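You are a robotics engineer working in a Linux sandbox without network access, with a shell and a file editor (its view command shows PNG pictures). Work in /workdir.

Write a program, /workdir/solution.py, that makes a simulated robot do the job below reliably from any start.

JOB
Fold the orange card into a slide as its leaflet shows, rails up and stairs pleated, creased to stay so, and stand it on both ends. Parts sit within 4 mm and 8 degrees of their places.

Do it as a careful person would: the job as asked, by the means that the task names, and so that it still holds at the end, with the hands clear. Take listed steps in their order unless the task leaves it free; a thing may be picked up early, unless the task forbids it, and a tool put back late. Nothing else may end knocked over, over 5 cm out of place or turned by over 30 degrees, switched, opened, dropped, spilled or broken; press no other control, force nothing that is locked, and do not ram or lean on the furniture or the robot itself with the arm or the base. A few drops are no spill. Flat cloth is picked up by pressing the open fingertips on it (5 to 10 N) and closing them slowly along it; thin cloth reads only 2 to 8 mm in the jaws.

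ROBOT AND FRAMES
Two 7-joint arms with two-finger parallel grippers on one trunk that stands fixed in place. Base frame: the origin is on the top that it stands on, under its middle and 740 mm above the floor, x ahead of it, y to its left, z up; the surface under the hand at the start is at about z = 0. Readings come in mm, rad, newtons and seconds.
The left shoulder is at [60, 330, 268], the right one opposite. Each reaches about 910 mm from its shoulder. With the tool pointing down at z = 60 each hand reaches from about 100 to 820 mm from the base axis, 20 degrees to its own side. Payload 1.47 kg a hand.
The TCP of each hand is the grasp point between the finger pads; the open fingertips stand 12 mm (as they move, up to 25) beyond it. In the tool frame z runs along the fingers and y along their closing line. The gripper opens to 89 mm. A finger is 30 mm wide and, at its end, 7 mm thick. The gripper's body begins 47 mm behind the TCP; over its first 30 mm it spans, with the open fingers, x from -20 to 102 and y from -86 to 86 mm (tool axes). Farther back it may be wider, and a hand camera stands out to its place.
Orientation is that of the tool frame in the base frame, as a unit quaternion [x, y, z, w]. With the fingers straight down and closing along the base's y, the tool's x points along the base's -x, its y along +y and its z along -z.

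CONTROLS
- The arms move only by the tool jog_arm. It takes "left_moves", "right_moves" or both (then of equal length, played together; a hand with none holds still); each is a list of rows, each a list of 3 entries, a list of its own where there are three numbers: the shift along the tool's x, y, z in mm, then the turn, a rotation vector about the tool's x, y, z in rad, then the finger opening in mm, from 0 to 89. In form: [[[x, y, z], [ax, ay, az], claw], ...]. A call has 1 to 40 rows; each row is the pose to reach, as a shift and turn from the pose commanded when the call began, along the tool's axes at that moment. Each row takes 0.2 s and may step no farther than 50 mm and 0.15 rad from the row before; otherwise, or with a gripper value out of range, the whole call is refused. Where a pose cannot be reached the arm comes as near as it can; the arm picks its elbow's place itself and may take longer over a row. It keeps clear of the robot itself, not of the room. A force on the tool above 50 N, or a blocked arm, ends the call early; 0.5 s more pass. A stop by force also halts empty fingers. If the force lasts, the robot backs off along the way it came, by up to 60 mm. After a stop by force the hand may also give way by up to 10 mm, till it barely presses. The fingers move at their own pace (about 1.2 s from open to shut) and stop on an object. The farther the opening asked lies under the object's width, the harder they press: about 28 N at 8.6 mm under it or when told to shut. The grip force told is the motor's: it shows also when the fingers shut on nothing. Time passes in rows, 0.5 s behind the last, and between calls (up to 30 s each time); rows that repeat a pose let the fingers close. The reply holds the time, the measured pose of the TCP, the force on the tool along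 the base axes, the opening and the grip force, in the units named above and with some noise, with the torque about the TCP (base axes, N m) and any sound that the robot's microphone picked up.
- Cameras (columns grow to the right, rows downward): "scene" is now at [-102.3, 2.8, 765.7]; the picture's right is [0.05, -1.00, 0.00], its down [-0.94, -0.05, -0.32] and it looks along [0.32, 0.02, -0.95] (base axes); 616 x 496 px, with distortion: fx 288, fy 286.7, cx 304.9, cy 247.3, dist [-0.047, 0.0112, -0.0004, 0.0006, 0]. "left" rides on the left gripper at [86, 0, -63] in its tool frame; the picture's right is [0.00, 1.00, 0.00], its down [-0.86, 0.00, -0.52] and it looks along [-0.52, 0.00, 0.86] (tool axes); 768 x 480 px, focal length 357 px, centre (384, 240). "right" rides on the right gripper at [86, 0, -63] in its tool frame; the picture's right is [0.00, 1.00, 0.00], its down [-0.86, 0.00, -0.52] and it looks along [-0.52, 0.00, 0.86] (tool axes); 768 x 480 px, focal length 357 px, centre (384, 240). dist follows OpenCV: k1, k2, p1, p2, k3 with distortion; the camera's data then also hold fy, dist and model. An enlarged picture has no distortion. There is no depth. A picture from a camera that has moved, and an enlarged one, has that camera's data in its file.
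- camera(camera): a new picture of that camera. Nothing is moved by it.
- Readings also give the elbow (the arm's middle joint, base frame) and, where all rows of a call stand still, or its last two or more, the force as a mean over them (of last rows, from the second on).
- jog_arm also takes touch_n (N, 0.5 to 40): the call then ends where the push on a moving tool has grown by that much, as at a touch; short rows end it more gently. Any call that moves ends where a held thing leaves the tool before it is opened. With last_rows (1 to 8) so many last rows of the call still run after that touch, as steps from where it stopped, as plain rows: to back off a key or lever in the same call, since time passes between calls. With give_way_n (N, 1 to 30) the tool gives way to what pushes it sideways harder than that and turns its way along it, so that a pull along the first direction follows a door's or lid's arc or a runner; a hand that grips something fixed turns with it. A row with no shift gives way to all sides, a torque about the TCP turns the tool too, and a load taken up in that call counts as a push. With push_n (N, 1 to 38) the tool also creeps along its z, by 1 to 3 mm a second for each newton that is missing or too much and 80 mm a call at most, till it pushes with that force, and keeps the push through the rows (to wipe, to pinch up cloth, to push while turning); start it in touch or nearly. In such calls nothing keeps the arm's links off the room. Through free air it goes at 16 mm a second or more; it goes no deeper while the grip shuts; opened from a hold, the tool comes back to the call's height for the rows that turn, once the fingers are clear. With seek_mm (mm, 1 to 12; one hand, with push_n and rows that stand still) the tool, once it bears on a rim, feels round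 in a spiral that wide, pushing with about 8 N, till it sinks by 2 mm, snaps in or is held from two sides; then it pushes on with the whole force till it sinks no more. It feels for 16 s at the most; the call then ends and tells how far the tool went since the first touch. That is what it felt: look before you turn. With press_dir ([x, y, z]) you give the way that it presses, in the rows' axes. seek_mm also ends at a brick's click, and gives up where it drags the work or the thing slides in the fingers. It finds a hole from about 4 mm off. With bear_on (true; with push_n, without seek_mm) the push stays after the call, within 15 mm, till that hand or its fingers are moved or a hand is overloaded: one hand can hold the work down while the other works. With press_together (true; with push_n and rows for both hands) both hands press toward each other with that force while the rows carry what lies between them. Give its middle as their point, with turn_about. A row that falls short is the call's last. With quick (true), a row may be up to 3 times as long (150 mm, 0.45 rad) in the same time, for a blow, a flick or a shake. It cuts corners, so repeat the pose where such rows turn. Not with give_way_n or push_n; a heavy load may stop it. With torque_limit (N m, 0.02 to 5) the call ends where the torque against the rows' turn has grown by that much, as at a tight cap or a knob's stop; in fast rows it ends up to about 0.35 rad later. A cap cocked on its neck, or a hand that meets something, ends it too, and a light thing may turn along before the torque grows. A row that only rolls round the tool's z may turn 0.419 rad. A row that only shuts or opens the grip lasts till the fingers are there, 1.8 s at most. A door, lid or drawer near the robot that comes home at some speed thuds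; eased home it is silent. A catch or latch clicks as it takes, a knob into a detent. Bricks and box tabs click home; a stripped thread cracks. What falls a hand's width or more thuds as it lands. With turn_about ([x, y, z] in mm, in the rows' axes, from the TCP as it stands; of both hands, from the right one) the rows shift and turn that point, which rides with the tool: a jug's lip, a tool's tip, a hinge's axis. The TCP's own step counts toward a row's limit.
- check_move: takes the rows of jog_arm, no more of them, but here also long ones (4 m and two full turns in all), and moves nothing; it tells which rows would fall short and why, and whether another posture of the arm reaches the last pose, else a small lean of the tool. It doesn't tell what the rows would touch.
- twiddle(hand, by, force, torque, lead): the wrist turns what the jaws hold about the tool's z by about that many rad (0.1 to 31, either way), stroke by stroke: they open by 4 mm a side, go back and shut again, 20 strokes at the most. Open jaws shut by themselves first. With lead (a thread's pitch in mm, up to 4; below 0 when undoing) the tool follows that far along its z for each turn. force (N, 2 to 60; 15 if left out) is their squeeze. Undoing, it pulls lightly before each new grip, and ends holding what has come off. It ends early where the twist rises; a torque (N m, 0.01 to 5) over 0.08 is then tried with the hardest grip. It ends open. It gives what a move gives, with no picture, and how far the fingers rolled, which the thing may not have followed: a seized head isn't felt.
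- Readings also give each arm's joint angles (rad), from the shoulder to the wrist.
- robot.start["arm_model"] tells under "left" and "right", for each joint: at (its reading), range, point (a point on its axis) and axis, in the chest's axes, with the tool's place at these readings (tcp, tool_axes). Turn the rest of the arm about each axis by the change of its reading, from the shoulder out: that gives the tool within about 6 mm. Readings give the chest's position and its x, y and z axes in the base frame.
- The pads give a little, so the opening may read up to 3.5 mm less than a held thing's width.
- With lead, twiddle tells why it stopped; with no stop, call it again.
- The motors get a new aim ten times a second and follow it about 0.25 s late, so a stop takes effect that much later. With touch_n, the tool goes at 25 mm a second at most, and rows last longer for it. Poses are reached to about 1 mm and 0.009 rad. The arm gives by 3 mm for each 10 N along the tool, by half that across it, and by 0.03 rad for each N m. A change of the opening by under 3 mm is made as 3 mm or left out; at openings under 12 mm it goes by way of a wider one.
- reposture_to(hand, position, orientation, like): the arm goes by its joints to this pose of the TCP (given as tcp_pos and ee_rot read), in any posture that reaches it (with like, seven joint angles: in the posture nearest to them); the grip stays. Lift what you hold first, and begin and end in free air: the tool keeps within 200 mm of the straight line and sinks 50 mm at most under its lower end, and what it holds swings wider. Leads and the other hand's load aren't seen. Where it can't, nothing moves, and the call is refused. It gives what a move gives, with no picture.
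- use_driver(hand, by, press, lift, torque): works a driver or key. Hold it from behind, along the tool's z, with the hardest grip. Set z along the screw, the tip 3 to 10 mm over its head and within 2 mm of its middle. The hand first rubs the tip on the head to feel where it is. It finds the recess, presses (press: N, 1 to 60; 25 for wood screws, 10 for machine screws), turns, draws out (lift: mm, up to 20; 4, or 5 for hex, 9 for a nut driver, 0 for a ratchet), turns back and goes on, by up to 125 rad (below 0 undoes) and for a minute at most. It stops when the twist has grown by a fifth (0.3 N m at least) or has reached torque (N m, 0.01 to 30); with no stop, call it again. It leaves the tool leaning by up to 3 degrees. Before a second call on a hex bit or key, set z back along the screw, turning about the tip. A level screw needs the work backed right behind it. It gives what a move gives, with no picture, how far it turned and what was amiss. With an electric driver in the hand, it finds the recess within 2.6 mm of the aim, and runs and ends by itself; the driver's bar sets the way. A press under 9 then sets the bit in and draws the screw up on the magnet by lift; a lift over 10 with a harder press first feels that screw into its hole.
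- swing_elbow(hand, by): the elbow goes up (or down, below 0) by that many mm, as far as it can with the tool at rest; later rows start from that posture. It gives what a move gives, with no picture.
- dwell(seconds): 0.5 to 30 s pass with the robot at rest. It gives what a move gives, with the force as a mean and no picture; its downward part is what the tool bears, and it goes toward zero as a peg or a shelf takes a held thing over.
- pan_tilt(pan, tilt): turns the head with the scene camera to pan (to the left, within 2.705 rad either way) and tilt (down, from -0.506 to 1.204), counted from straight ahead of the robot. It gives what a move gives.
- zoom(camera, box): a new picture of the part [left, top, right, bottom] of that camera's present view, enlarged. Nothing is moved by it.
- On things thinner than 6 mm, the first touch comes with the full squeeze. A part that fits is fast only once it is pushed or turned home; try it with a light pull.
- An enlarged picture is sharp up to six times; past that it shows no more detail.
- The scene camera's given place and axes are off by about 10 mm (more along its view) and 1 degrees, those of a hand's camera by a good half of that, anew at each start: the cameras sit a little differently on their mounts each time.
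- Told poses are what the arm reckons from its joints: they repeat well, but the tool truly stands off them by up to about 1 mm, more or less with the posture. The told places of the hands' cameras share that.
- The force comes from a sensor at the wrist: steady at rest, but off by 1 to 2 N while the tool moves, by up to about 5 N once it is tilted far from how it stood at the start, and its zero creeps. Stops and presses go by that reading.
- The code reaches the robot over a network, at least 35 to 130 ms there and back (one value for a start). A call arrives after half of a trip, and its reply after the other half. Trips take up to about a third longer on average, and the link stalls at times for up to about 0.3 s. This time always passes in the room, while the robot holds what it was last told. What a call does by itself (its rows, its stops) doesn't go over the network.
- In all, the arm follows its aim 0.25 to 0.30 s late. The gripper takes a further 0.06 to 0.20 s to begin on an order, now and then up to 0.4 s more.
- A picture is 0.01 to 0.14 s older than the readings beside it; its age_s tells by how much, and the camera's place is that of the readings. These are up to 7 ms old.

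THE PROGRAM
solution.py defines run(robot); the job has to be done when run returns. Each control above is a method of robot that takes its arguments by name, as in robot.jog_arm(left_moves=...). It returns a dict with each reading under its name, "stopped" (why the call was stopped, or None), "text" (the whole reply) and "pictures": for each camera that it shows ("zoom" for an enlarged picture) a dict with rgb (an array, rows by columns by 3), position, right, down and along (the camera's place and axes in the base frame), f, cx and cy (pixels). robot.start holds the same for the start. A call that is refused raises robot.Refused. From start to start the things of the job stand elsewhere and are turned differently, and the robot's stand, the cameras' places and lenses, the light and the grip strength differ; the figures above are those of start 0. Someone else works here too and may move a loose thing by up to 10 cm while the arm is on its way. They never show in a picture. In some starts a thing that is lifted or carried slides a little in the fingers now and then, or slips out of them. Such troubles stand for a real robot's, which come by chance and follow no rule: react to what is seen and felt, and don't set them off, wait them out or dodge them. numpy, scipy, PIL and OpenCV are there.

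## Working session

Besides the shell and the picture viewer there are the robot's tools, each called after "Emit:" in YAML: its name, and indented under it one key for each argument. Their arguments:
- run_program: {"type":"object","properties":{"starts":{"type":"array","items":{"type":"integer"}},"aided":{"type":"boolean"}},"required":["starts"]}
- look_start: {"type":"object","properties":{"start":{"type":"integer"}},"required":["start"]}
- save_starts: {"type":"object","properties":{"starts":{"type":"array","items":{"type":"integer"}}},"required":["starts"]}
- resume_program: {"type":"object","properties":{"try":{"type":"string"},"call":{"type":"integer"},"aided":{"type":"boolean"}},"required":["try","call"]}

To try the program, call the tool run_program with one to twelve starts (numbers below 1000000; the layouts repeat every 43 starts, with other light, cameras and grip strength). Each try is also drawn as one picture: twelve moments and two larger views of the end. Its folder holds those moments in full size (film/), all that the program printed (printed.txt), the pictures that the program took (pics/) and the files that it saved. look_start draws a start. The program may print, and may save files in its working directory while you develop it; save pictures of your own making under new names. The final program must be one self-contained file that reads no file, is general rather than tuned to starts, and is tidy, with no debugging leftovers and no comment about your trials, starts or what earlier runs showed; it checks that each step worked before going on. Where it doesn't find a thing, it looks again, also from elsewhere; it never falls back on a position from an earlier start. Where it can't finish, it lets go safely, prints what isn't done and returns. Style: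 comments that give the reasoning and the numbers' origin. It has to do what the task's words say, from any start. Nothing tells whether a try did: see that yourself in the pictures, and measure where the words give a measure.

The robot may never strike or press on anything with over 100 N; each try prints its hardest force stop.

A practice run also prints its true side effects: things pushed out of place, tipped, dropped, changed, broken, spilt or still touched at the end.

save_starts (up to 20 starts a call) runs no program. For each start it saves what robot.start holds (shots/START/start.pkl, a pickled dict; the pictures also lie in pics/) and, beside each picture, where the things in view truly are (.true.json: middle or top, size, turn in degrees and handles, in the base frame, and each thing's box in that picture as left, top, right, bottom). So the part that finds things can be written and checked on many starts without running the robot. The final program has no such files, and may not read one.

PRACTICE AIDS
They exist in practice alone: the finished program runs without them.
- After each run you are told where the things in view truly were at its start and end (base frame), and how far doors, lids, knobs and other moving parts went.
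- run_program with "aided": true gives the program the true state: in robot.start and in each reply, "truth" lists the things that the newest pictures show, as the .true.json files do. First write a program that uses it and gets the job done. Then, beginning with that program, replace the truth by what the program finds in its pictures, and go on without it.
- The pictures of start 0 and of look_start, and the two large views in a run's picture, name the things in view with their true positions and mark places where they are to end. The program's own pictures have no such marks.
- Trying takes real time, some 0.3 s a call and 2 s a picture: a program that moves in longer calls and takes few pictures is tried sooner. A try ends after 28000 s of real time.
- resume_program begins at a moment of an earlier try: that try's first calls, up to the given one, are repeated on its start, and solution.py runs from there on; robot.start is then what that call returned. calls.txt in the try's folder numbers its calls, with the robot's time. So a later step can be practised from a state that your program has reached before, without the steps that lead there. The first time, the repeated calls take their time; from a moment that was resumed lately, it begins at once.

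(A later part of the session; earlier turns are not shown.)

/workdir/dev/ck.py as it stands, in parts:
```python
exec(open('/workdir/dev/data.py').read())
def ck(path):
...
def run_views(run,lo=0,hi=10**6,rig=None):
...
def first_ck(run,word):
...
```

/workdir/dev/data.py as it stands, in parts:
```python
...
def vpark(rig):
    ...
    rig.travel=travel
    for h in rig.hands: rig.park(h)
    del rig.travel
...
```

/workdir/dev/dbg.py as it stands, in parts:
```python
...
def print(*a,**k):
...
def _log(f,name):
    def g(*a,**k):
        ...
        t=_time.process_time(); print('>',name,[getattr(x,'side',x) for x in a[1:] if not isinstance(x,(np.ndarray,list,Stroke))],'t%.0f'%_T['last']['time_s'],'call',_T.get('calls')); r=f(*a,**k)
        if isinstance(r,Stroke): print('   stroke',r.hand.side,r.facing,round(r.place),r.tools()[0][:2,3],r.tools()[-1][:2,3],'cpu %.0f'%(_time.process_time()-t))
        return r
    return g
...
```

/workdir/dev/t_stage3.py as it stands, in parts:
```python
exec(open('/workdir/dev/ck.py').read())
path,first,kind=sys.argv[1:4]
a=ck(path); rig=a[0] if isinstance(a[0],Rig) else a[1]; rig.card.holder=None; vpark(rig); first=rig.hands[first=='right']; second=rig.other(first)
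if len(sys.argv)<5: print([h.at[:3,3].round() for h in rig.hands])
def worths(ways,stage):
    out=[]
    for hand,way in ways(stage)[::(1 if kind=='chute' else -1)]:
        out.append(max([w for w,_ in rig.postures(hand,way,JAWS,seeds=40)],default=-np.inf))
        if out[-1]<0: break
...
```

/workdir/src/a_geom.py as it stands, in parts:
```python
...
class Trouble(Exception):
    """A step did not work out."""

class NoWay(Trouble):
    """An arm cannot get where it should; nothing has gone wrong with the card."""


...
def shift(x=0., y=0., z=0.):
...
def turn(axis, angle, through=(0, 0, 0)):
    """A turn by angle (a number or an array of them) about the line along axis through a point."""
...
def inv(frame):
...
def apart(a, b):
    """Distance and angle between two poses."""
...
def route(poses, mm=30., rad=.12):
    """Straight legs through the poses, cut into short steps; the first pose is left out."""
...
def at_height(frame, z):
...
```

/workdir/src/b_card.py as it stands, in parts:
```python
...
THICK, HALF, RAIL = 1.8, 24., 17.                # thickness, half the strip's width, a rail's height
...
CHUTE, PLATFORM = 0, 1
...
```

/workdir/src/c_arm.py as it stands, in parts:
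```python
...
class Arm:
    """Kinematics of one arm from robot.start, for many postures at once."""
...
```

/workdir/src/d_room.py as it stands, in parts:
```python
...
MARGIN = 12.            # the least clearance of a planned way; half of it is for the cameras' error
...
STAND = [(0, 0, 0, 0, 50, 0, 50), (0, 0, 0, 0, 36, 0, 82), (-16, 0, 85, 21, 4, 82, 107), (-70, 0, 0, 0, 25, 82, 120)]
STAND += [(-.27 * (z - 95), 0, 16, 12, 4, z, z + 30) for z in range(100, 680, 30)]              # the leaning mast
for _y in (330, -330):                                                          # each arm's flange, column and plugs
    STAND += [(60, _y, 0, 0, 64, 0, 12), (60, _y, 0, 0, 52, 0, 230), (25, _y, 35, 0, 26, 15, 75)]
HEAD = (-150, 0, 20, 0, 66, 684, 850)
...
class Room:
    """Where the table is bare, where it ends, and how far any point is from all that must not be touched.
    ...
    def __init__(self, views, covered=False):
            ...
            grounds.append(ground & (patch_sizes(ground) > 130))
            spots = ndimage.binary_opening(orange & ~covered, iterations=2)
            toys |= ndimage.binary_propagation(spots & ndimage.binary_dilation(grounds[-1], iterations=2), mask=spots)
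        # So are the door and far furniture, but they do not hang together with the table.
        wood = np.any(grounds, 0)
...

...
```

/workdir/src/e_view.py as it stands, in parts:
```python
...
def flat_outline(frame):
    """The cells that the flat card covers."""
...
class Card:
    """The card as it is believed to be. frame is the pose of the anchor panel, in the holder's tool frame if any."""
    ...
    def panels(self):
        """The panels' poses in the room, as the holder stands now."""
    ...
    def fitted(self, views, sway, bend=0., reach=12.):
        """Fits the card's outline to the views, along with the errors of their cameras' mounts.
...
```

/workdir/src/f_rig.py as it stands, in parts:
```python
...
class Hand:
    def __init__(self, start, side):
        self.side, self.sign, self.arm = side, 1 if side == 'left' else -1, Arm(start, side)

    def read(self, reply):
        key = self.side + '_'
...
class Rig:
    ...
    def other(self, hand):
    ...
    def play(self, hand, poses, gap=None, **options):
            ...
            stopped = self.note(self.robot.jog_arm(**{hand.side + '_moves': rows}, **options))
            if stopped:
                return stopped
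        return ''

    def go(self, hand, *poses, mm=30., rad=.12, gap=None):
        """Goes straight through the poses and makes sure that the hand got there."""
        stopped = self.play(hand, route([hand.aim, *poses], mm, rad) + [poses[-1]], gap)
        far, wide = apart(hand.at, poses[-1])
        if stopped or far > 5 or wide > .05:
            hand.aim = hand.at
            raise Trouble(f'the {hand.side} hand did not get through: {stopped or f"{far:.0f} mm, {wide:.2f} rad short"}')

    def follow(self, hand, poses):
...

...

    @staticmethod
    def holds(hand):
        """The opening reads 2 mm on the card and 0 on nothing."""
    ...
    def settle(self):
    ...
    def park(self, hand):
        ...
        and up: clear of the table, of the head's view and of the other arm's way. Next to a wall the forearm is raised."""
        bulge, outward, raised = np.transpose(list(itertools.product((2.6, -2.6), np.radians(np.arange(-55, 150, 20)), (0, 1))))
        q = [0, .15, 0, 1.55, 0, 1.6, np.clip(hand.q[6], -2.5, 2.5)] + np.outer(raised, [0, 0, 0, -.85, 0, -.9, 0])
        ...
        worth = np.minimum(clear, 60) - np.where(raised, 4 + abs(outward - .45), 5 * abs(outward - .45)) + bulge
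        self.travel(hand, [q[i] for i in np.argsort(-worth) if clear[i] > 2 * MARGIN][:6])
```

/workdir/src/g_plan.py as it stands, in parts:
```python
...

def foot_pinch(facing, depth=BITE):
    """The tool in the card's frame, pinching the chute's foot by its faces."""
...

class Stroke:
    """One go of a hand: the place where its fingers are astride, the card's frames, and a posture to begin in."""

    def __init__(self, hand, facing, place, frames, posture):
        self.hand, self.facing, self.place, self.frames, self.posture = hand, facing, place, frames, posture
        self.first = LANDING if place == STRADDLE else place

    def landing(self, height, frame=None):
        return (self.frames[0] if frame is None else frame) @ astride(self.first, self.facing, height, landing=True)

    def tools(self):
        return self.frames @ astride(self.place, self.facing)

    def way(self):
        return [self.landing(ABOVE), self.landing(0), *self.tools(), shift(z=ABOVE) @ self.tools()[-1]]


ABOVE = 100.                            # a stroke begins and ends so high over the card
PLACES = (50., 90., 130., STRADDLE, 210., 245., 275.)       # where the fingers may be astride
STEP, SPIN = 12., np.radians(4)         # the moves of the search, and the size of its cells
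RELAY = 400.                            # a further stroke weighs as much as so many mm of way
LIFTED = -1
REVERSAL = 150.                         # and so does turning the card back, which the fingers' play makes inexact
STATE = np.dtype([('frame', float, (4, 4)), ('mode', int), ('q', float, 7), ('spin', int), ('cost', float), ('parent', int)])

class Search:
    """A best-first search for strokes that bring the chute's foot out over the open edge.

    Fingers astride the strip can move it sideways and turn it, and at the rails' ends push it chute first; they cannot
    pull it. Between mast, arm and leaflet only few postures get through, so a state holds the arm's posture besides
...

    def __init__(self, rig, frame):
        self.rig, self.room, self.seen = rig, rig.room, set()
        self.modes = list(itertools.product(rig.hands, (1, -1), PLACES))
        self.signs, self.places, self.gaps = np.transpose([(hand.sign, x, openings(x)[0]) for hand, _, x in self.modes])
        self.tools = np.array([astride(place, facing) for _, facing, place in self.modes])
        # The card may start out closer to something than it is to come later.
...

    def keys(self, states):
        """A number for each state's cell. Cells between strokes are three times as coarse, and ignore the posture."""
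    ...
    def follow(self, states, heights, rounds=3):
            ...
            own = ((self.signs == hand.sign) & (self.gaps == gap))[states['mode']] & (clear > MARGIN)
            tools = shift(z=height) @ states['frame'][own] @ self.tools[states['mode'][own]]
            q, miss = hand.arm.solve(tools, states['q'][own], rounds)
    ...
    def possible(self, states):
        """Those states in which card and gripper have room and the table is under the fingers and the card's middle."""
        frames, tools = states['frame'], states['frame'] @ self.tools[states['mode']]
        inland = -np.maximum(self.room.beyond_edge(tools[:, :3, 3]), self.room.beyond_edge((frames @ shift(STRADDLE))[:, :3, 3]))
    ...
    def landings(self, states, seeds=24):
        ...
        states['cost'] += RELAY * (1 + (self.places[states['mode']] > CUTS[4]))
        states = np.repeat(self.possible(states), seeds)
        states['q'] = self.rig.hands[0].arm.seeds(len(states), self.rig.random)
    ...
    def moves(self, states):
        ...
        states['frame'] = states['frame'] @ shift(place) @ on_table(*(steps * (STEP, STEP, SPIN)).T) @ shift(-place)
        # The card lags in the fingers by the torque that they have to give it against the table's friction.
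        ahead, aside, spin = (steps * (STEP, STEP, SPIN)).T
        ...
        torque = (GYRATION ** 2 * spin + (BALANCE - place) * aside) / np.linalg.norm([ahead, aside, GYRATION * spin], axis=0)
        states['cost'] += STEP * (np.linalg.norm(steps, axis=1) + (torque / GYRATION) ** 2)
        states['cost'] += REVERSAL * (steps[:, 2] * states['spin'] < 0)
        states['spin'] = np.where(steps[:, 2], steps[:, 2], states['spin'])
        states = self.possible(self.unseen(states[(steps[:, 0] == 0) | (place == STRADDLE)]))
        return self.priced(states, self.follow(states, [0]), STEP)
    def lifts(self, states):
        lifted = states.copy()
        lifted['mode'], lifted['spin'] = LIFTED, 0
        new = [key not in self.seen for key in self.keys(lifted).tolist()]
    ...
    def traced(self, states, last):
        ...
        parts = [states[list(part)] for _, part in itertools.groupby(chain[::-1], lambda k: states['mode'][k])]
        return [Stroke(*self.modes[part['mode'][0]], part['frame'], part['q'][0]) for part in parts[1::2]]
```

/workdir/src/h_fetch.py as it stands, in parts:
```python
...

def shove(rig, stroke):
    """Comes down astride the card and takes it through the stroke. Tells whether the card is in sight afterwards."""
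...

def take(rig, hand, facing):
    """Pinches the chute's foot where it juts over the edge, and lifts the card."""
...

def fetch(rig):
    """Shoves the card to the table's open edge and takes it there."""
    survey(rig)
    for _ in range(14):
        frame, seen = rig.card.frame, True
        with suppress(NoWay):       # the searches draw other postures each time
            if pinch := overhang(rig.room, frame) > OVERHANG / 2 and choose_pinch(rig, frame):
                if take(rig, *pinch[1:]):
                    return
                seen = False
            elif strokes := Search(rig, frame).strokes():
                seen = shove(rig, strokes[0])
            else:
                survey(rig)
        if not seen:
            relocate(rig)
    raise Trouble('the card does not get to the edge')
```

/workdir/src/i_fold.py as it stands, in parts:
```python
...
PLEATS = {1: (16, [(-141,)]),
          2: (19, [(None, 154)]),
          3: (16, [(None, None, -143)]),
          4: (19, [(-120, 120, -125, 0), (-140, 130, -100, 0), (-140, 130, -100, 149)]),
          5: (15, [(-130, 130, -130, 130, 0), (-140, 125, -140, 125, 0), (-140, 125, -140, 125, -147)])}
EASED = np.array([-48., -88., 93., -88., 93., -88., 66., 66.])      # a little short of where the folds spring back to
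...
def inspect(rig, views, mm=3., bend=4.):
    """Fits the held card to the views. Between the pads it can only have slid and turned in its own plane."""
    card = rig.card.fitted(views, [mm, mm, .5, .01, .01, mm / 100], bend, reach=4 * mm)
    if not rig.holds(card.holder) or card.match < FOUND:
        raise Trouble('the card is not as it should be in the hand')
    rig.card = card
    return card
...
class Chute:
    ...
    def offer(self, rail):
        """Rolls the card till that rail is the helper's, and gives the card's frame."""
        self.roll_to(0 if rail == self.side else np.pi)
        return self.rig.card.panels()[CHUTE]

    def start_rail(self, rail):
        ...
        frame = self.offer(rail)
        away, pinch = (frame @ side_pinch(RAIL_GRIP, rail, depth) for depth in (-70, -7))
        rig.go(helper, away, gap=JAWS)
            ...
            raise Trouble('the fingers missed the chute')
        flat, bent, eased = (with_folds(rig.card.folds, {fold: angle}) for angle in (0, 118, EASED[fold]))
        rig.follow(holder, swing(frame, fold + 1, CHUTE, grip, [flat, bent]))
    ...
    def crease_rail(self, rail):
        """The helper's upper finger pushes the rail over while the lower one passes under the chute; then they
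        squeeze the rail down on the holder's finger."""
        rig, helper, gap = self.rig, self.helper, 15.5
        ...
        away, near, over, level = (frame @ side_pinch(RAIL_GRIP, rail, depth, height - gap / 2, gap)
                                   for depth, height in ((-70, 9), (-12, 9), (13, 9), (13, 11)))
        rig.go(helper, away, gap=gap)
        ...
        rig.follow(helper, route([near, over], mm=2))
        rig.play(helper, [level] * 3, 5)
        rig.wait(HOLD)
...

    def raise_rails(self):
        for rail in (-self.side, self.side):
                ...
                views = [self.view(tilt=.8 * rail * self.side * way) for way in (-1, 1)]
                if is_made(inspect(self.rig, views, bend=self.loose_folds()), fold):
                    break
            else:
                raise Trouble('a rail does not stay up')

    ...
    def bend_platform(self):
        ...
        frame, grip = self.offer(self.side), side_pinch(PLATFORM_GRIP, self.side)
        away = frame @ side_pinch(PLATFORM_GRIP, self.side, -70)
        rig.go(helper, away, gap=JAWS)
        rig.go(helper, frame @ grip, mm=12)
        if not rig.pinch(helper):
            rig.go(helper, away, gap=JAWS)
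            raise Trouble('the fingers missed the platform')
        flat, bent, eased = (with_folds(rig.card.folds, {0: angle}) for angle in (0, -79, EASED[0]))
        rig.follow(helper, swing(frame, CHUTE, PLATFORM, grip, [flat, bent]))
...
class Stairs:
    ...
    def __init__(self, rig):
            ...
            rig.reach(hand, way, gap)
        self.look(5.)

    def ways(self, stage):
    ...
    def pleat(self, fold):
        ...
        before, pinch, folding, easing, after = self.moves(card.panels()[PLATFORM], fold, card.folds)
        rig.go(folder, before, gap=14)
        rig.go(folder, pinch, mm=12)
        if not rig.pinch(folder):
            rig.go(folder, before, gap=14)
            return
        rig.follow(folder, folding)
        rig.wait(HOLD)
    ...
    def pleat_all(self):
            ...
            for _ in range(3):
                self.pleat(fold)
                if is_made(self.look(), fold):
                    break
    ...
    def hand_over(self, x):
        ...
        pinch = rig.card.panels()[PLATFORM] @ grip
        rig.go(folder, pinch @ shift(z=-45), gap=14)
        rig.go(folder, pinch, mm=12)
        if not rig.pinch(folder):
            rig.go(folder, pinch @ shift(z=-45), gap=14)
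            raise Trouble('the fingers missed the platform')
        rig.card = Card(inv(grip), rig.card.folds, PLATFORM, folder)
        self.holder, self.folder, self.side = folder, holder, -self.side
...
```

```bash
cd /workdir; python3 - <<'E'
p='src/d_room.py'; s=open(p).read()
s=s.replace('''            spots = ndimage.binary_opening(orange & ~covered, iterations=2)
            toys |= ndimage.binary_propagation(spots & ndimage.binary_dilation(grounds[-1], iterations=2), mask=spots)
''','''            # An orange toy has wood round most of its rim, and an orange drawing has paper.
            spots, count = ndimage.label(ndimage.binary_opening(orange & ~covered, iterations=2))
            rim = (spots > 0) & ~ndimage.binary_erosion(spots)
            votes = ndimage.binary_dilation(grounds[-1], iterations=2) - .4
            toys |= np.bincount(spots[rim], votes[rim], count + 1)[spots] > 0
''')
s=s.replace('''for _y in (330, -330):                                                          # each arm's flange, column and plugs
    STAND += [(60, _y, 0, 0, 64, 0, 12), (60, _y, 0, 0, 52, 0, 230), (25, _y, 35, 0, 26, 15, 75)]''','''for _y in (330, -330):      # each arm's foot (as stout as check_move takes it to be), its column and its plugs
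    STAND += [(60, _y, 0, 0, 67, 0, 100), (60, _y, 0, 0, 52, 0, 230), (25, _y, 35, 0, 26, 15, 75)]''')
open(p,'w').write(s)

p='src/f_rig.py'; s=open(p).read()
s=s.replace('''        self.side, self.sign, self.arm = side, 1 if side == 'left' else -1, Arm(start, side)
''','''        self.side, self.sign, self.arm = side, 1 if side == 'left' else -1, Arm(start, side)
        self.parked = np.full(7, np.inf)
''')
s=s.replace('''        if stopped or far > 5 or wide > .05:
            hand.aim = hand.at
            raise Trouble(f'the {hand.side} hand did not get through: {stopped or f"{far:.0f} mm, {wide:.2f} rad short"}')
''','''        if stopped:
            raise Trouble(f'the {hand.side} hand was stopped: {stopped}')
        if far > 5 or wide > .05:
            hand.aim = hand.at
            raise NoWay(f'the {hand.side} hand fell short by {far:.0f} mm and {wide:.2f} rad')
''')
s=s.replace('''        bulge, outward, raised =''','''        if abs(hand.q - hand.parked).max() < .1:
            return
        bulge, outward, raised =''')
s=s.replace('''        self.travel(hand, [q[i] for i in np.argsort(-worth) if clear[i] > 2 * MARGIN][:6])
''','''        self.travel(hand, [q[i] for i in np.argsort(-worth) if clear[i] > MARGIN][:6])
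        hand.parked = hand.q
''')
open(p,'w').write(s)

p='src/g_plan.py'; s=open(p).read()
a=s.index("class Stroke:"); b=s.index("ABOVE = 100.")
s=s[:a]+'''class Stroke:
    """One go of a hand: its mode, the card's frames, how the fingers lead the card in each, and a posture to begin in."""

    def __init__(self, mode, frames, leads, posture):
        self.mode, self.frames, self.leads, self.posture = mode, frames, leads, posture
        self.hand, self.facing, self.place = mode
        self.first = LANDING if self.place == STRADDLE else self.place

    def landing(self, height, frame=None):
        return (self.frames[0] if frame is None else frame) @ astride(self.first, self.facing, height, landing=True)

    def seats(self):
        return leading(astride(self.place, self.facing), self.leads)

    def way(self):
        tools = self.frames @ self.seats()
        return [self.landing(ABOVE), self.landing(0), *tools, shift(z=ABOVE) @ tools[-1]]


'''+s[b:]
s=s.replace('''def foot_pinch(''','''def leading(tools, leads):
    """The tools turned through the play of the 30 mm fingers with 2 mm to spare, anticlockwise for a lead of 1."""
    return tools @ turn(-Z, leads * 2 / 30)


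def foot_pinch(''')
s=s.replace("REVERSAL = 150.                         # and so does turning the card back, which the fingers' play makes inexact",
"REVERSAL = 60.                          # and so does a change of the fingers' lead, which is inexact")
s=s.replace("('spin', int)","('lead', int)")
s=s.replace('''    """A best-first search for strokes that bring the chute's foot out over the open edge.
''','''    """A best-first search for strokes that bring the chute's foot out over the open edge; the first is in none of the
    barred modes.
''')
s=s.replace("Fingers astride the strip can move it","Fingers astride the card can move it")
s=s.replace('''    def __init__(self, rig, frame):
        self.rig, self.room, self.seen = rig, rig.room, set()
        self.modes = list(itertools.product(rig.hands, (1, -1), PLACES))
''','''    def __init__(self, rig, frame, barred=()):
        self.rig, self.room, self.seen = rig, rig.room, set()
        self.modes = list(itertools.product(rig.hands, (1, -1), PLACES))
        self.barred = np.array([mode in barred for mode in self.modes])
''')
s=s.replace("self.tools = np.array([astride(place, facing) for _, facing, place in self.modes])","self.seats = np.array([astride(place, facing) for _, facing, place in self.modes])")
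s=s.replace('''    def keys(self, states):''','''    def tools(self, states):
        return states['frame'] @ leading(self.seats[states['mode']], states['lead'])

    def keys(self, states):''')
s=s.replace("tools = shift(z=height) @ states['frame'][own] @ self.tools[states['mode'][own]]","tools = shift(z=height) @ self.tools(states[own])")
s=s.replace("frames, tools = states['frame'], states['frame'] @ self.tools[states['mode']]","frames, tools = states['frame'], self.tools(states)")
s=s.replace('''        states = np.repeat(self.possible(states), seeds)''','''        states = np.repeat(self.possible(states[(states['parent'] > 0) | ~self.barred[states['mode']]]), seeds)''')
s=s.replace('''        states['cost'] += STEP * (np.linalg.norm(steps, axis=1) + (torque / GYRATION) ** 2)
        states['cost'] += REVERSAL * (steps[:, 2] * states['spin'] < 0)
        states['spin'] = np.where(steps[:, 2], steps[:, 2], states['spin'])
''','''        # The rails' ends, 65 mm apart, take a small torque without any lag.
        lead = np.where(abs(torque) > 30, np.sign(torque), states['lead'] * (ahead == 0))
        states['cost'] += STEP * (np.linalg.norm(steps, axis=1) + (torque / GYRATION) ** 2)
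        states['cost'] += REVERSAL * abs(lead - states['lead']) * abs(states['lead'])
        states['lead'] = lead
''')
s=s.replace("# The card lags in the fingers by the torque that they have to give it against the table's friction.","# The card lags in the fingers if they have to give it a torque against the table's friction (per unit of that).")
s=s.replace("lifted['mode'], lifted['spin'] = LIFTED, 0","lifted['mode'], lifted['lead'] = LIFTED, 0")
s=s.replace("[Stroke(*self.modes[part['mode'][0]], part['frame'], part['q'][0]) for","[Stroke(self.modes[part['mode'][0]], part['frame'], part['lead'], part['q'][0]) for")
open(p,'w').write(s)

p='src/h_fetch.py'; s=open(p).read()
a=s.index("def shove("); b=s.index("def take(")
s=s[:a]+'''def land(rig, stroke):
    """Comes down astride the card till the fingers feel the table. Tells whether the card was still there."""
    hand = stroke.hand
    # Someone may move the card while the arm is on its way, so the last look is from just above it.
    for height in (ABOVE, 25):
        rig.go(hand, stroke.landing(height, rig.card.frame))
        if not still_there(rig, hand.side, 10):
            return False
    rig.go(hand, stroke.landing(5, rig.card.frame), mm=8)
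    if not rig.play(hand, route([hand.aim, stroke.landing(-4, rig.card.frame)], mm=1), touch_n=2):
        raise NoWay('the fingers did not get down to the table')
    return True


def shove(rig, stroke):
    """Takes the card through the stroke. Tells whether it is in sight afterwards."""
    hand, (wide, snug) = stroke.hand, openings(stroke.place)
    rig.park(rig.other(hand))
    rig.reach(hand, stroke.way(), wide, stroke.posture)
    try:
        if not land(rig, stroke):
            return False
        frame, seats = rig.card.frame, stroke.seats()
        # The fingers must stay within the card's thickness of the table, so they slide on it with a light push.
        level = shift(z=hand.at[2, 3] - stroke.landing(0, frame)[2, 3] + .5)
        rig.play(hand, [level @ frame @ astride(stroke.first, stroke.facing)] * 3, snug)
        way = [hand.aim, level @ frame @ seats[0], *(level @ stroke.frames @ seats)[1:]]
        rig.play(hand, route(way, mm=6, rad=.03), push_n=3)
        rig.settle()
        rig.card = Card(at_height(hand.aim @ inv(seats[-1]), THICK / 2))
        rig.play(hand, [shift(z=1) @ hand.aim] * 2, wide)
    finally:
        rig.go(hand, at_height(hand.aim, stroke.landing(ABOVE)[2, 3]))
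    return still_there(rig, hand.side, 20)


'''+s[b:]
a=s.index("def fetch(")
s=s[:a]+'''def fetch(rig):
    """Shoves the card to the table's open edge and takes it there."""
    survey(rig)
    barred = []
    for _ in range(16):
        frame, seen = rig.card.frame, True
        with suppress(NoWay):       # the searches draw other postures each time
            if pinch := overhang(rig.room, frame) > OVERHANG / 2 and choose_pinch(rig, frame):
                if take(rig, *pinch[1:]):
                    return
                seen = False
            elif strokes := Search(rig, frame, barred).strokes():
                barred.append(strokes[0].mode)
                seen = shove(rig, strokes[0])
            else:
                barred = []
                survey(rig)
        if not seen:
            relocate(rig)
        if shifted(frame, rig.card.frame) > STEP:
            barred = []
    raise Trouble('the card does not get to the edge')


'''
open(p,'w').write(s)
p='dev/dbg.py'; s=open(p).read()
s=s.replace("        if isinstance(r,Stroke): print('   stroke',r.hand.side,r.facing,round(r.place),r.tools()[0][:2,3],r.tools()[-1][:2,3],'cpu %.0f'%(_time.process_time()-t))\n","")
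open(p,'w').write(s)
p='dev/t_plan.py'; s=open(p).read()
s=s.replace("exec(open('/workdir/dev/data.py').read())","""exec(open('/workdir/dev/ck.py').read())
_ready2=ready
def ready(n):
    R=sorted(os.path.basename(r) for r in glob.glob('/workdir/runs/05[69]_start%d'%n))
    if not R: return _ready2(n)
    run=R[-1]; c=first_ck(run,'shove'); rig=ck('%s/ck%d.pkl'%(run,c))[0]; rig.room=Room(run_views(run,1,min(c,85),rig),flat_outline(rig.card.frame)); card,rig.card=rig.card,None
    for h in rig.hands: h.parked=np.full(7,9.)
    return rig,card""")
open(p,'w').write(s)
E
sed -i 's/^    for h in rig.hands: rig.park(h)/    for h in rig.hands: h.parked=np.full(7,9.); rig.park(h)/' dev/data.py
export OMP_NUM_THREADS=1; (python3 dev/t_plan.py /tmp/p1.png 0 1 2 3 4 6 7 8 9 10 11 12 13 14 15 > /tmp/p1.txt 2>&1 &) ; python3 dev/t_plan.py /tmp/p2.png 16 17 18 19 20 21 22 23 24 25 26 27 28 29 30 31 > /tmp/p2.txt 2>&1; sleep 10; cat /tmp/p1.txt /tmp/p2.txt
```

```text
0  r-1 u171 n28 h28 c25 p20; pinch (50, 'left', 1) t 0 4
1  r-1 u50 n9 h30 c23 p38; r+1 u171 n25 h21 c23 p13; pinch (49, 'left', 1) t 0 16
2  r-1 u171 n33 h20 c22 p10; pinch (51, 'left', -1) t 0 16
3  l+1 u171 n28 h40 c15 p45; pinch (50, 'right', -1) t 0 6
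4  l+1 u171 n15 h63 c19 p33; pinch (53, 'left', 1) t 0 1
6  r-1 u90 n17 h28 c11 p38; r-1 u171 n12 h28 c43 p36; pinch (50, 'left', -1) t 0 17
7  l+1 u245 n13 h12 c19 p21; r+1 u171 n22 h15 c19 p17; pinch (51, 'left', -1) t 0 14
8  l+1 u245 n7 h20 c12 p29; r-1 u171 n29 h19 c13 p24; pinch (50, 'left', -1) t 0 10
9  l-1 u245 n15 h28 c48 p37; pinch (44, 'right', -1) t 0 1
10  l-1 u171 n21 h34 c6 p38; pinch (50, 'right', 1) t 0 1
11  r+1 u171 n26 h16 c16 p10; pinch (51, 'left', -1) t 0 6
12  r-1 u171 n25 h14 c7 p5; pinch (49, 'left', -1) t 0 15
13  l+1 u245 n9 h25 c10 p34; l-1 u171 n23 h19 c18 p16; pinch (50, 'left', -1) t 0 9
14  l+1 u171 n30 h25 c32 p18; pinch (49, 'right', 1) t 0 2
15  r+1 u90 n3 h37 c41 p44; r-1 u171 n14 h21 c21 p23; pinch (49, 'left', -1) t 0 5
16  r-1 u90 n6 h12 c11 p23; r-1 u210 n8 h15 c8 p25; r+1 u171 n21 h14 c8 p17; pinch (51, 'left', -1) t 0 20
17  l+1 u171 n29 h21 c26 p5; pinch (51, 'left', -1) t 0 4
18  r-1 u171 n19 h26 c22 p28; pinch (50, 'left', -1) t 0 1
19  l+1 u50 n11 h20 c32 p27; r-1 u171 n8 h28 c23 p29; pinch (38, 'right', -1) t 0 4
20  l-1 u171 n26 h20 c25 p17; pinch (51, 'left', 1) t 0 3
21  r-1 u171 n27 h14 c11 p4; pinch (37, 'left', -1) t 0 17
22  l+1 u171 n28 h26 c15 p31; pinch (50, 'right', -1) t 0 4
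23  l+1 u171 n21 h22 c22 p26; pinch (50, 'right', -1) t 0 2
24  l+1 u171 n15 h14 c6 p14; r-1 u171 n13 h19 c12 p29; pinch (42, 'left', -1) t 0 20
25  l-1 u50 n11 h29 c18 p36; l-1 u130 n6 h39 c62 p44; pinch (46, 'right', -1) t 0 4
26  l-1 u210 n14 h29 c18 p25; pinch (45, 'left', 1) t 0 4
27  r+1 u171 n25 h14 c19 p3; pinch (45, 'left', 1) t 0 5
28  r-1 u171 n29 h23 c32 p22; pinch (50, 'right', -1) t 0 2
29  r-1 u50 n9 h25 c17 p31; r+1 u171 n18 h27 c32 p28; pinch (49, 'left', -1) t 0 7
30  l-1 u210 n22 h63 c13 p42; pinch (52, 'left', 1) t 0 1
31  l+1 u210 n6 h20 c23 p29; r-1 u171 n24 h15 c19 p15; pinch (42, 'left', -1) t 0 8
```

```bash
cd /workdir; cat > dev/stat.py <<'E'
import re,glob,sys,numpy as np
np.set_printoptions(precision=1,suppress=True,linewidth=160)
E={}
for f in sorted(glob.glob('/workdir/runs/%s*/log.txt'%sys.argv[1])):
    L=open(f).read().splitlines(); ph=''; sl=[]
    for a,b in zip(L,L[1:]+['']):
        if a.startswith('>'): ph=' '.join(a.split()[1:3]); ph=ph if 'pleat' in ph else ph.split()[0]; k=0
        m=re.search(r'n(\d) match (\S+) moved \[(.*?)\] \[(.*?)\]',a)
        if m and ph not in('study','shove','relocate','take','survey'):
            mv=np.array(m.group(3).split(),float); r=np.array(m.group(4).split(),float); k+=1
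            if (np.hypot(*mv[:2])>2 or abs(r[2])>1.2) and not(ph=='stand' and k==2): sl.append('%s %s %.1f'%(ph,mv[:2],r[2]))
            m2=re.search(r'folds \[(.*?)\] true \[(.*?)\]',b)
            if m2: E.setdefault(ph+(str(k) if ph=='stand' else ''),[]).append(np.array(m2.group(1).split(),float)-np.array(eval('['+m2.group(2).replace('None','np.nan')+']')))
    print(f.split('/')[-2],sl)
for k,v in E.items(): print(k.ljust(12),np.nanmean(v,0),np.nanstd(v,0))
E
python3 dev/stat.py 059; cat dev/statics.py
```

```text
059_start10 ['__init__ [ 2.9 -2.4] -0.3', 'stand [ 2.8 -0.4] -0.0']
059_start11 ['__init__ [-1.9 -1. ] 1.3']
059_start12 ['__init__ [ 1.8 -2.7] -0.2', 'pleat [2] [-1.2  1.7] -0.0']
059_start13 []
059_start15 []
059_start17 ['crease_rail [1.9 0.9] -7.2', '__init__ [-3.1  1.1] 0.4']
059_start18 []
059_start24 ['__init__ [-3.7 -4.4] 6.1', 'crease_rail [0.6 2.9] -1.0', '__init__ [ 1.5 -2.4] -0.3', 'hand_over [-1.2  3. ] -0.5']
059_start30 ['__init__ [-1.6 -0.7] 1.4']
059_start4 ['__init__ [-2.7 -3.2] 2.0', 'hand_over [-0.2  2.3] -0.6']
059_start7 []
059_start8 ['__init__ [-0.2  3. ] -1.7', 'pleat [1] [-1.  -1.3] 1.4', 'stand [ 1.8 -1.2] -0.2']
crease_rail  [ 0.  -0.1 -0.1 -0.   0.  -0.   0.3 -0.4] [0.1 0.1 0.  0.1 0.1 0.1 0.8 1.3]
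__init__     [-0.2  0.1  0.1 -0.1 -0.  -0.   0.1 -0.7] [0.4 0.1 0.3 0.2 0.1 0.1 0.7 1.8]
pleat [1]    [-0.4  0.2  0.1 -0.   0.1  0.1  0.1 -0.7] [0.2 0.8 0.8 0.2 0.1 0.1 0.7 1.8]
pleat [2]    [-0.6  0.7  0.  -0.6  0.1  0.1  0.1 -0.7] [0.2 0.5 0.6 0.2 0.1 0.1 0.7 1.8]
pleat [3]    [-0.7  0.9 -0.3  0.2  0.   0.1  0.1 -0.7] [0.3 0.4 0.5 0.2 0.1 0.1 0.7 1.8]
pleat [4]    [-0.8  1.4 -1.3  0.8 -0.7  0.2  0.1 -0.7] [0.3 0.3 0.4 0.2 0.3 0.1 0.7 1.8]
pleat [5]    [-0.8  1.2 -0.7  0.8 -1.2 -0.3  0.1 -0.6] [0.3 0.3 0.4 0.3 0.2 0.7 0.7 1.8]
hand_over    [-0.2  0.3 -0.7  1.2 -1.1  0.6  0.  -0.6] [0.2 0.4 0.5 0.3 0.3 0.7 0.6 1.7]
stand1       [-0.3  0.3 -0.4  1.  -1.1  0.6  0.1 -0.6] [0.2 0.5 0.5 0.3 0.3 0.8 0.7 1.8]
stand2       [-0.2  0.6 -0.4  0.2 -1.1  0.7  0.1 -0.6] [0.2 0.3 0.5 0.3 0.4 0.5 0.7 1.8]
exec(open('/workdir/dev/data.py').read())
from scipy.optimize import fsolve
W=np.array([160/28+2*17*143/(28*48),44/28,1,1,1,1,1]); MID=np.array([[ (a+b)/2,0,0] for a,b in zip(CUTS,CUTS[1:])])
def state(f,mu):
    P=standing(f)@panel_frames(f,PLATFORM); c=apply(P[:7],MID[:,None])[:,0]; ft=feet_of(P)
    Vs=(W*(c[:,0]-ft[0,0])).sum()/(ft[1,0]-ft[0,0]); Vc=W.sum()-Vs; H=mu*min(Vs,Vc)
    M=[]
    for i in range(6):
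        h=apply(P[i],np.array([[CUTS[i+1],0,0]]))[0]
        # moment of everything past the hinge, + lifts the far end (towards the printed face)
        M.append(Vs*(ft[1,0]-h[0])-H*h[2]-(W[i+1:]*(c[i+1:,0]-h[0])).sum())
    return np.array(M)/52,np.degrees(np.arcsin(P[1][2,0])),apply(P[1],MID[1:2])[0,2],Vs,Vc
for mu in (.3,.43,.6):
  for p,v in ((-42,91),(-46,91),(-42,87),(-46,87),(-49,87)):
    f=np.array([p,-83,v,-83,v,-83.5,90,90.]); print(mu,p,v,*state(f,mu))
```

```bash
cd /workdir; python3 - <<'E'
p='src/i_fold.py'; s=open(p).read()
s=s.replace('''    """Fits the held card to the views. Between the pads it can only have slid and turned in its own plane."""
    card = rig.card.fitted(views, [mm, mm, .5, .01, .01, mm / 100], bend, reach=4 * mm)
    if not rig.holds(card.holder) or card.match < FOUND:
        raise Trouble('the card is not as it should be in the hand')
''','''    """Fits the held card to the views. Between the pads it can only have slid and turned in its own plane; if little
    of it is found within so many mm, it is looked for farther off."""
    fits = []
    for far in (mm, 2 * mm + 4):
        fits.append(rig.card.fitted(views, [far, far, .5, .01, .01, far / 100], bend, reach=4 * far))
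        if fits[-1].match > .9:
            break
    card = max(fits, key=lambda fit: fit.match)
    if not rig.holds(card.holder) or card.match < FOUND:
        raise Trouble('the card is not as it should be in the hand')
''')
s=s.replace('''        """Rolls the card till that rail is the helper's, and gives the card's frame."""
        self.roll_to(0 if rail == self.side else np.pi)
        return self.rig.card.panels()[CHUTE]
''','''        """Rolls the card till that rail is the helper's, and gives the card's frame; it may have slid on the way."""
        view = self.view(tilt=-rail * self.side * np.pi / 2)
        return inspect(self.rig, [view], bend=self.loose_folds() / 4).panels()[CHUTE]

    def take_hold(self, frame, x, side, depth=DEEP):
        """The helper pinches the card from the side. Gives the pose to which it is to go back."""
        away, pinch = (frame @ side_pinch(x, side, far) for far in (-70, depth))
        self.rig.take_hold(self.helper, away, pinch, JAWS)
        return away

    def make_stop(self, frame, rail):
        """While the helper holds the card, the holder sets its fingers where they stop that rail."""
        rig, grip = self.rig, shift(y=-rail * STOP) @ foot_pinch(self.facing)
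        rig.card = Card(inv(self.helper.at) @ frame, rig.card.folds, CHUTE, self.helper)
        rig.grip(self.holder, 8)
        rig.take_hold(self.holder, self.holder.aim, frame @ grip, 8, mm=3)
        rig.card = Card(inv(grip), rig.card.folds, CHUTE, self.holder)
''')
a=s.index("        away, pinch = (frame @ side_pinch(RAIL_GRIP, rail, depth) for depth in (-70, -7))"); b=s.index("        flat, bent, eased = (with_folds(rig.card.folds, {fold: angle})")
s=s[:a]+'''        away = self.take_hold(frame, RAIL_GRIP, rail, -7)
        self.make_stop(frame, rail)
        grip = inv(rig.card.frame)
'''+s[b:]
s=s.replace('''        squeeze the rail down on the holder's finger."""''','''        squeeze the rail down on the holder's finger, or to 153 degrees if that should be out of the way."""''')
s=s.replace("rig.play(helper, [level] * 3, 5)","rig.play(helper, [level] * 3, 9.5)").replace("(13, 9), (13, 11)))","(13, 9), (13, 11.3)))")
s=s.replace('''                if is_made(inspect(self.rig, views, bend=self.loose_folds()), fold):
                    break
''','''                if is_made(inspect(self.rig, views, bend=self.loose_folds()), fold):
                    break
                self.reseat(rail)
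''')
s=s.replace('''    def raise_rails(self):''','''    def reseat(self, rail):
        frame = self.offer(rail)
        away = self.take_hold(frame, PLATFORM_MIDDLE, rail)
        self.make_stop(frame, rail)
        self.rig.grip(self.helper, JAWS)
        self.rig.go(self.helper, away, mm=12)

    def raise_rails(self):''')
s=s.replace('''        away = frame @ side_pinch(PLATFORM_GRIP, self.side, -70)
        rig.go(helper, away, gap=JAWS)
        rig.go(helper, frame @ grip, mm=12)
        if not rig.pinch(helper):
            rig.go(helper, away, gap=JAWS)
            raise Trouble('the fingers missed the platform')
''','''        self.take_hold(frame, PLATFORM_GRIP, self.side)
''')
s=s.replace('''        self.look(5.)
''','''        # If the card has slid on the way, the fingers may sit on a crease; the hands pass it to and fro to mend that.
        far, wide = apart(self.look(5.).frame, inv(side_pinch(PLATFORM_GRIP, -self.side)))
        if far > 3 + 200 * wide or wide > .04:
            pass
'''.replace('''        far, wide = apart(self.look(5.).frame, inv(side_pinch(PLATFORM_GRIP, -self.side)))
        if far > 3 + 200 * wide or wide > .04:
            pass
''','''        far, wide = apart(inv(self.look(5.).frame), side_pinch(PLATFORM_GRIP, -self.side))
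        if far > 3.5 or wide > .04:
            self.hand_over(PLATFORM_MIDDLE)
            self.hand_over(PLATFORM_GRIP)
'''))
s=s.replace('''        rig.go(folder, pinch @ shift(z=-45), gap=14)
        rig.go(folder, pinch, mm=12)
        if not rig.pinch(folder):
            rig.go(folder, pinch @ shift(z=-45), gap=14)
            raise Trouble('the fingers missed the platform')
''','''        rig.take_hold(folder, pinch @ shift(z=-45), pinch, 14)
''')
s=s.replace('''        rig.go(folder, before, gap=14)
        rig.go(folder, pinch, mm=12)
        if not rig.pinch(folder):
            rig.go(folder, before, gap=14)
            return
''','''        rig.take_hold(folder, before, pinch, 14)
''')
s=s.replace('''                self.pleat(fold)
''','''                with suppress(Missed):
                    self.pleat(fold)
''')
s=s.replace("(-140, 125, -140, 125, -147)","(-140, 125, -140, 125, -153)").replace("(None, 154)","(None, 152)").replace("-100, 149)","-100, 147)")
open(p,'w').write(s)
p='src/f_rig.py'; s=open(p).read()
s=s.replace('''    @staticmethod
    def holds(hand):''','''    def take_hold(self, hand, before, pinch, gap, mm=12.):
        self.go(hand, before, gap=gap)
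        self.go(hand, pinch, mm=mm)
        if not self.pinch(hand):
            self.go(hand, before, gap=gap)
            raise Missed(f'the {hand.side} fingers missed the card')

    @staticmethod
    def holds(hand):''')
open(p,'w').write(s)
p='src/a_geom.py'; s=open(p).read()
s=s.replace('''class NoWay(Trouble):''','''class Missed(Trouble):
    """The fingers shut on nothing."""


class NoWay(Trouble):''')
open(p,'w').write(s)
E
cat >> dev/statics.py <<'E'
E
sed -i 's/^for mu in (.3,.43,.6):/for mu in (.43,):/; s/for p,v in ((-42,91),(-46,91),(-42,87),(-46,87),(-49,87)):/for p,v in ((-43.5,89),(-43.5,87),(-40,87),(-46,87),(-49,87)):/' dev/statics.py; OMP_NUM_THREADS=1 python3 dev/statics.py; grep "^> stand" runs/059_start4/log.txt runs/059_start30/log.txt; tail -6 runs/059_start30/log.txt | cut -c1-150
```

```text
0.43 -43.5 89 [ 2.48  1.15  3.05  0.77  2.39 -1.15] -9.05108062973657 87.04647629052619 7.923027554853576 7.980246254670233
0.43 -43.5 87 [ 2.17  0.76  2.64  0.38  2.08 -1.39] -8.25922852715073 89.16183914009515 7.961276571449673 7.941997238074135
0.43 -40 87 [ 2.66  1.17  2.98  0.68  2.27 -1.25] -6.308679409253964 86.33747555514614 7.927417315649466 7.975856493874343
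0.43 -46 87 [ 1.85  0.5   2.41  0.19  1.95 -1.49] -9.65848144029835 91.12447310710911 7.987330071380664 7.915943738143144
0.43 -49 87 [ 1.46  0.17  2.14 -0.04  1.8  -1.6 ] -11.344848619421981 93.41750220396094 8.020885021541154 7.882388787982654
runs/059_start4/log.txt:> stand [] t628 call 288
runs/059_start30/log.txt:> stand [] t626 call 289
> stand [] t626 call 289
 fit23 t633 n1 match 0.98 moved [ 1.1  1.3 -0.5] [ 0.3 -0.1 -0.3] chute err [-1.   1.7 -0.7] end err [-0.6  0.7 -0.7]
     folds [-47.5 -86.   88.1 -83.7  86.9 -83.1  86.8  85.1] true [-47.5, -85.6, 87.8, -84.2, 87.9, -83.4, 87.5, 88.5]
 fit24 t648 n1 match 0.96 moved [ 1.1 -2.4 -3.1] [ 0.3 -0.2  0.4] chute err [-1.1  0.  -0.3] end err [-0.5 -0.2 -0.5]
     folds [-43.2 -81.1  87.4 -82.3  87.4 -83.3  86.8  85.1] true [-43.3, -81.6, 87.8, -82.4, 87.9, -83.4, 87.5, 88.5]
DONE 655.8
```

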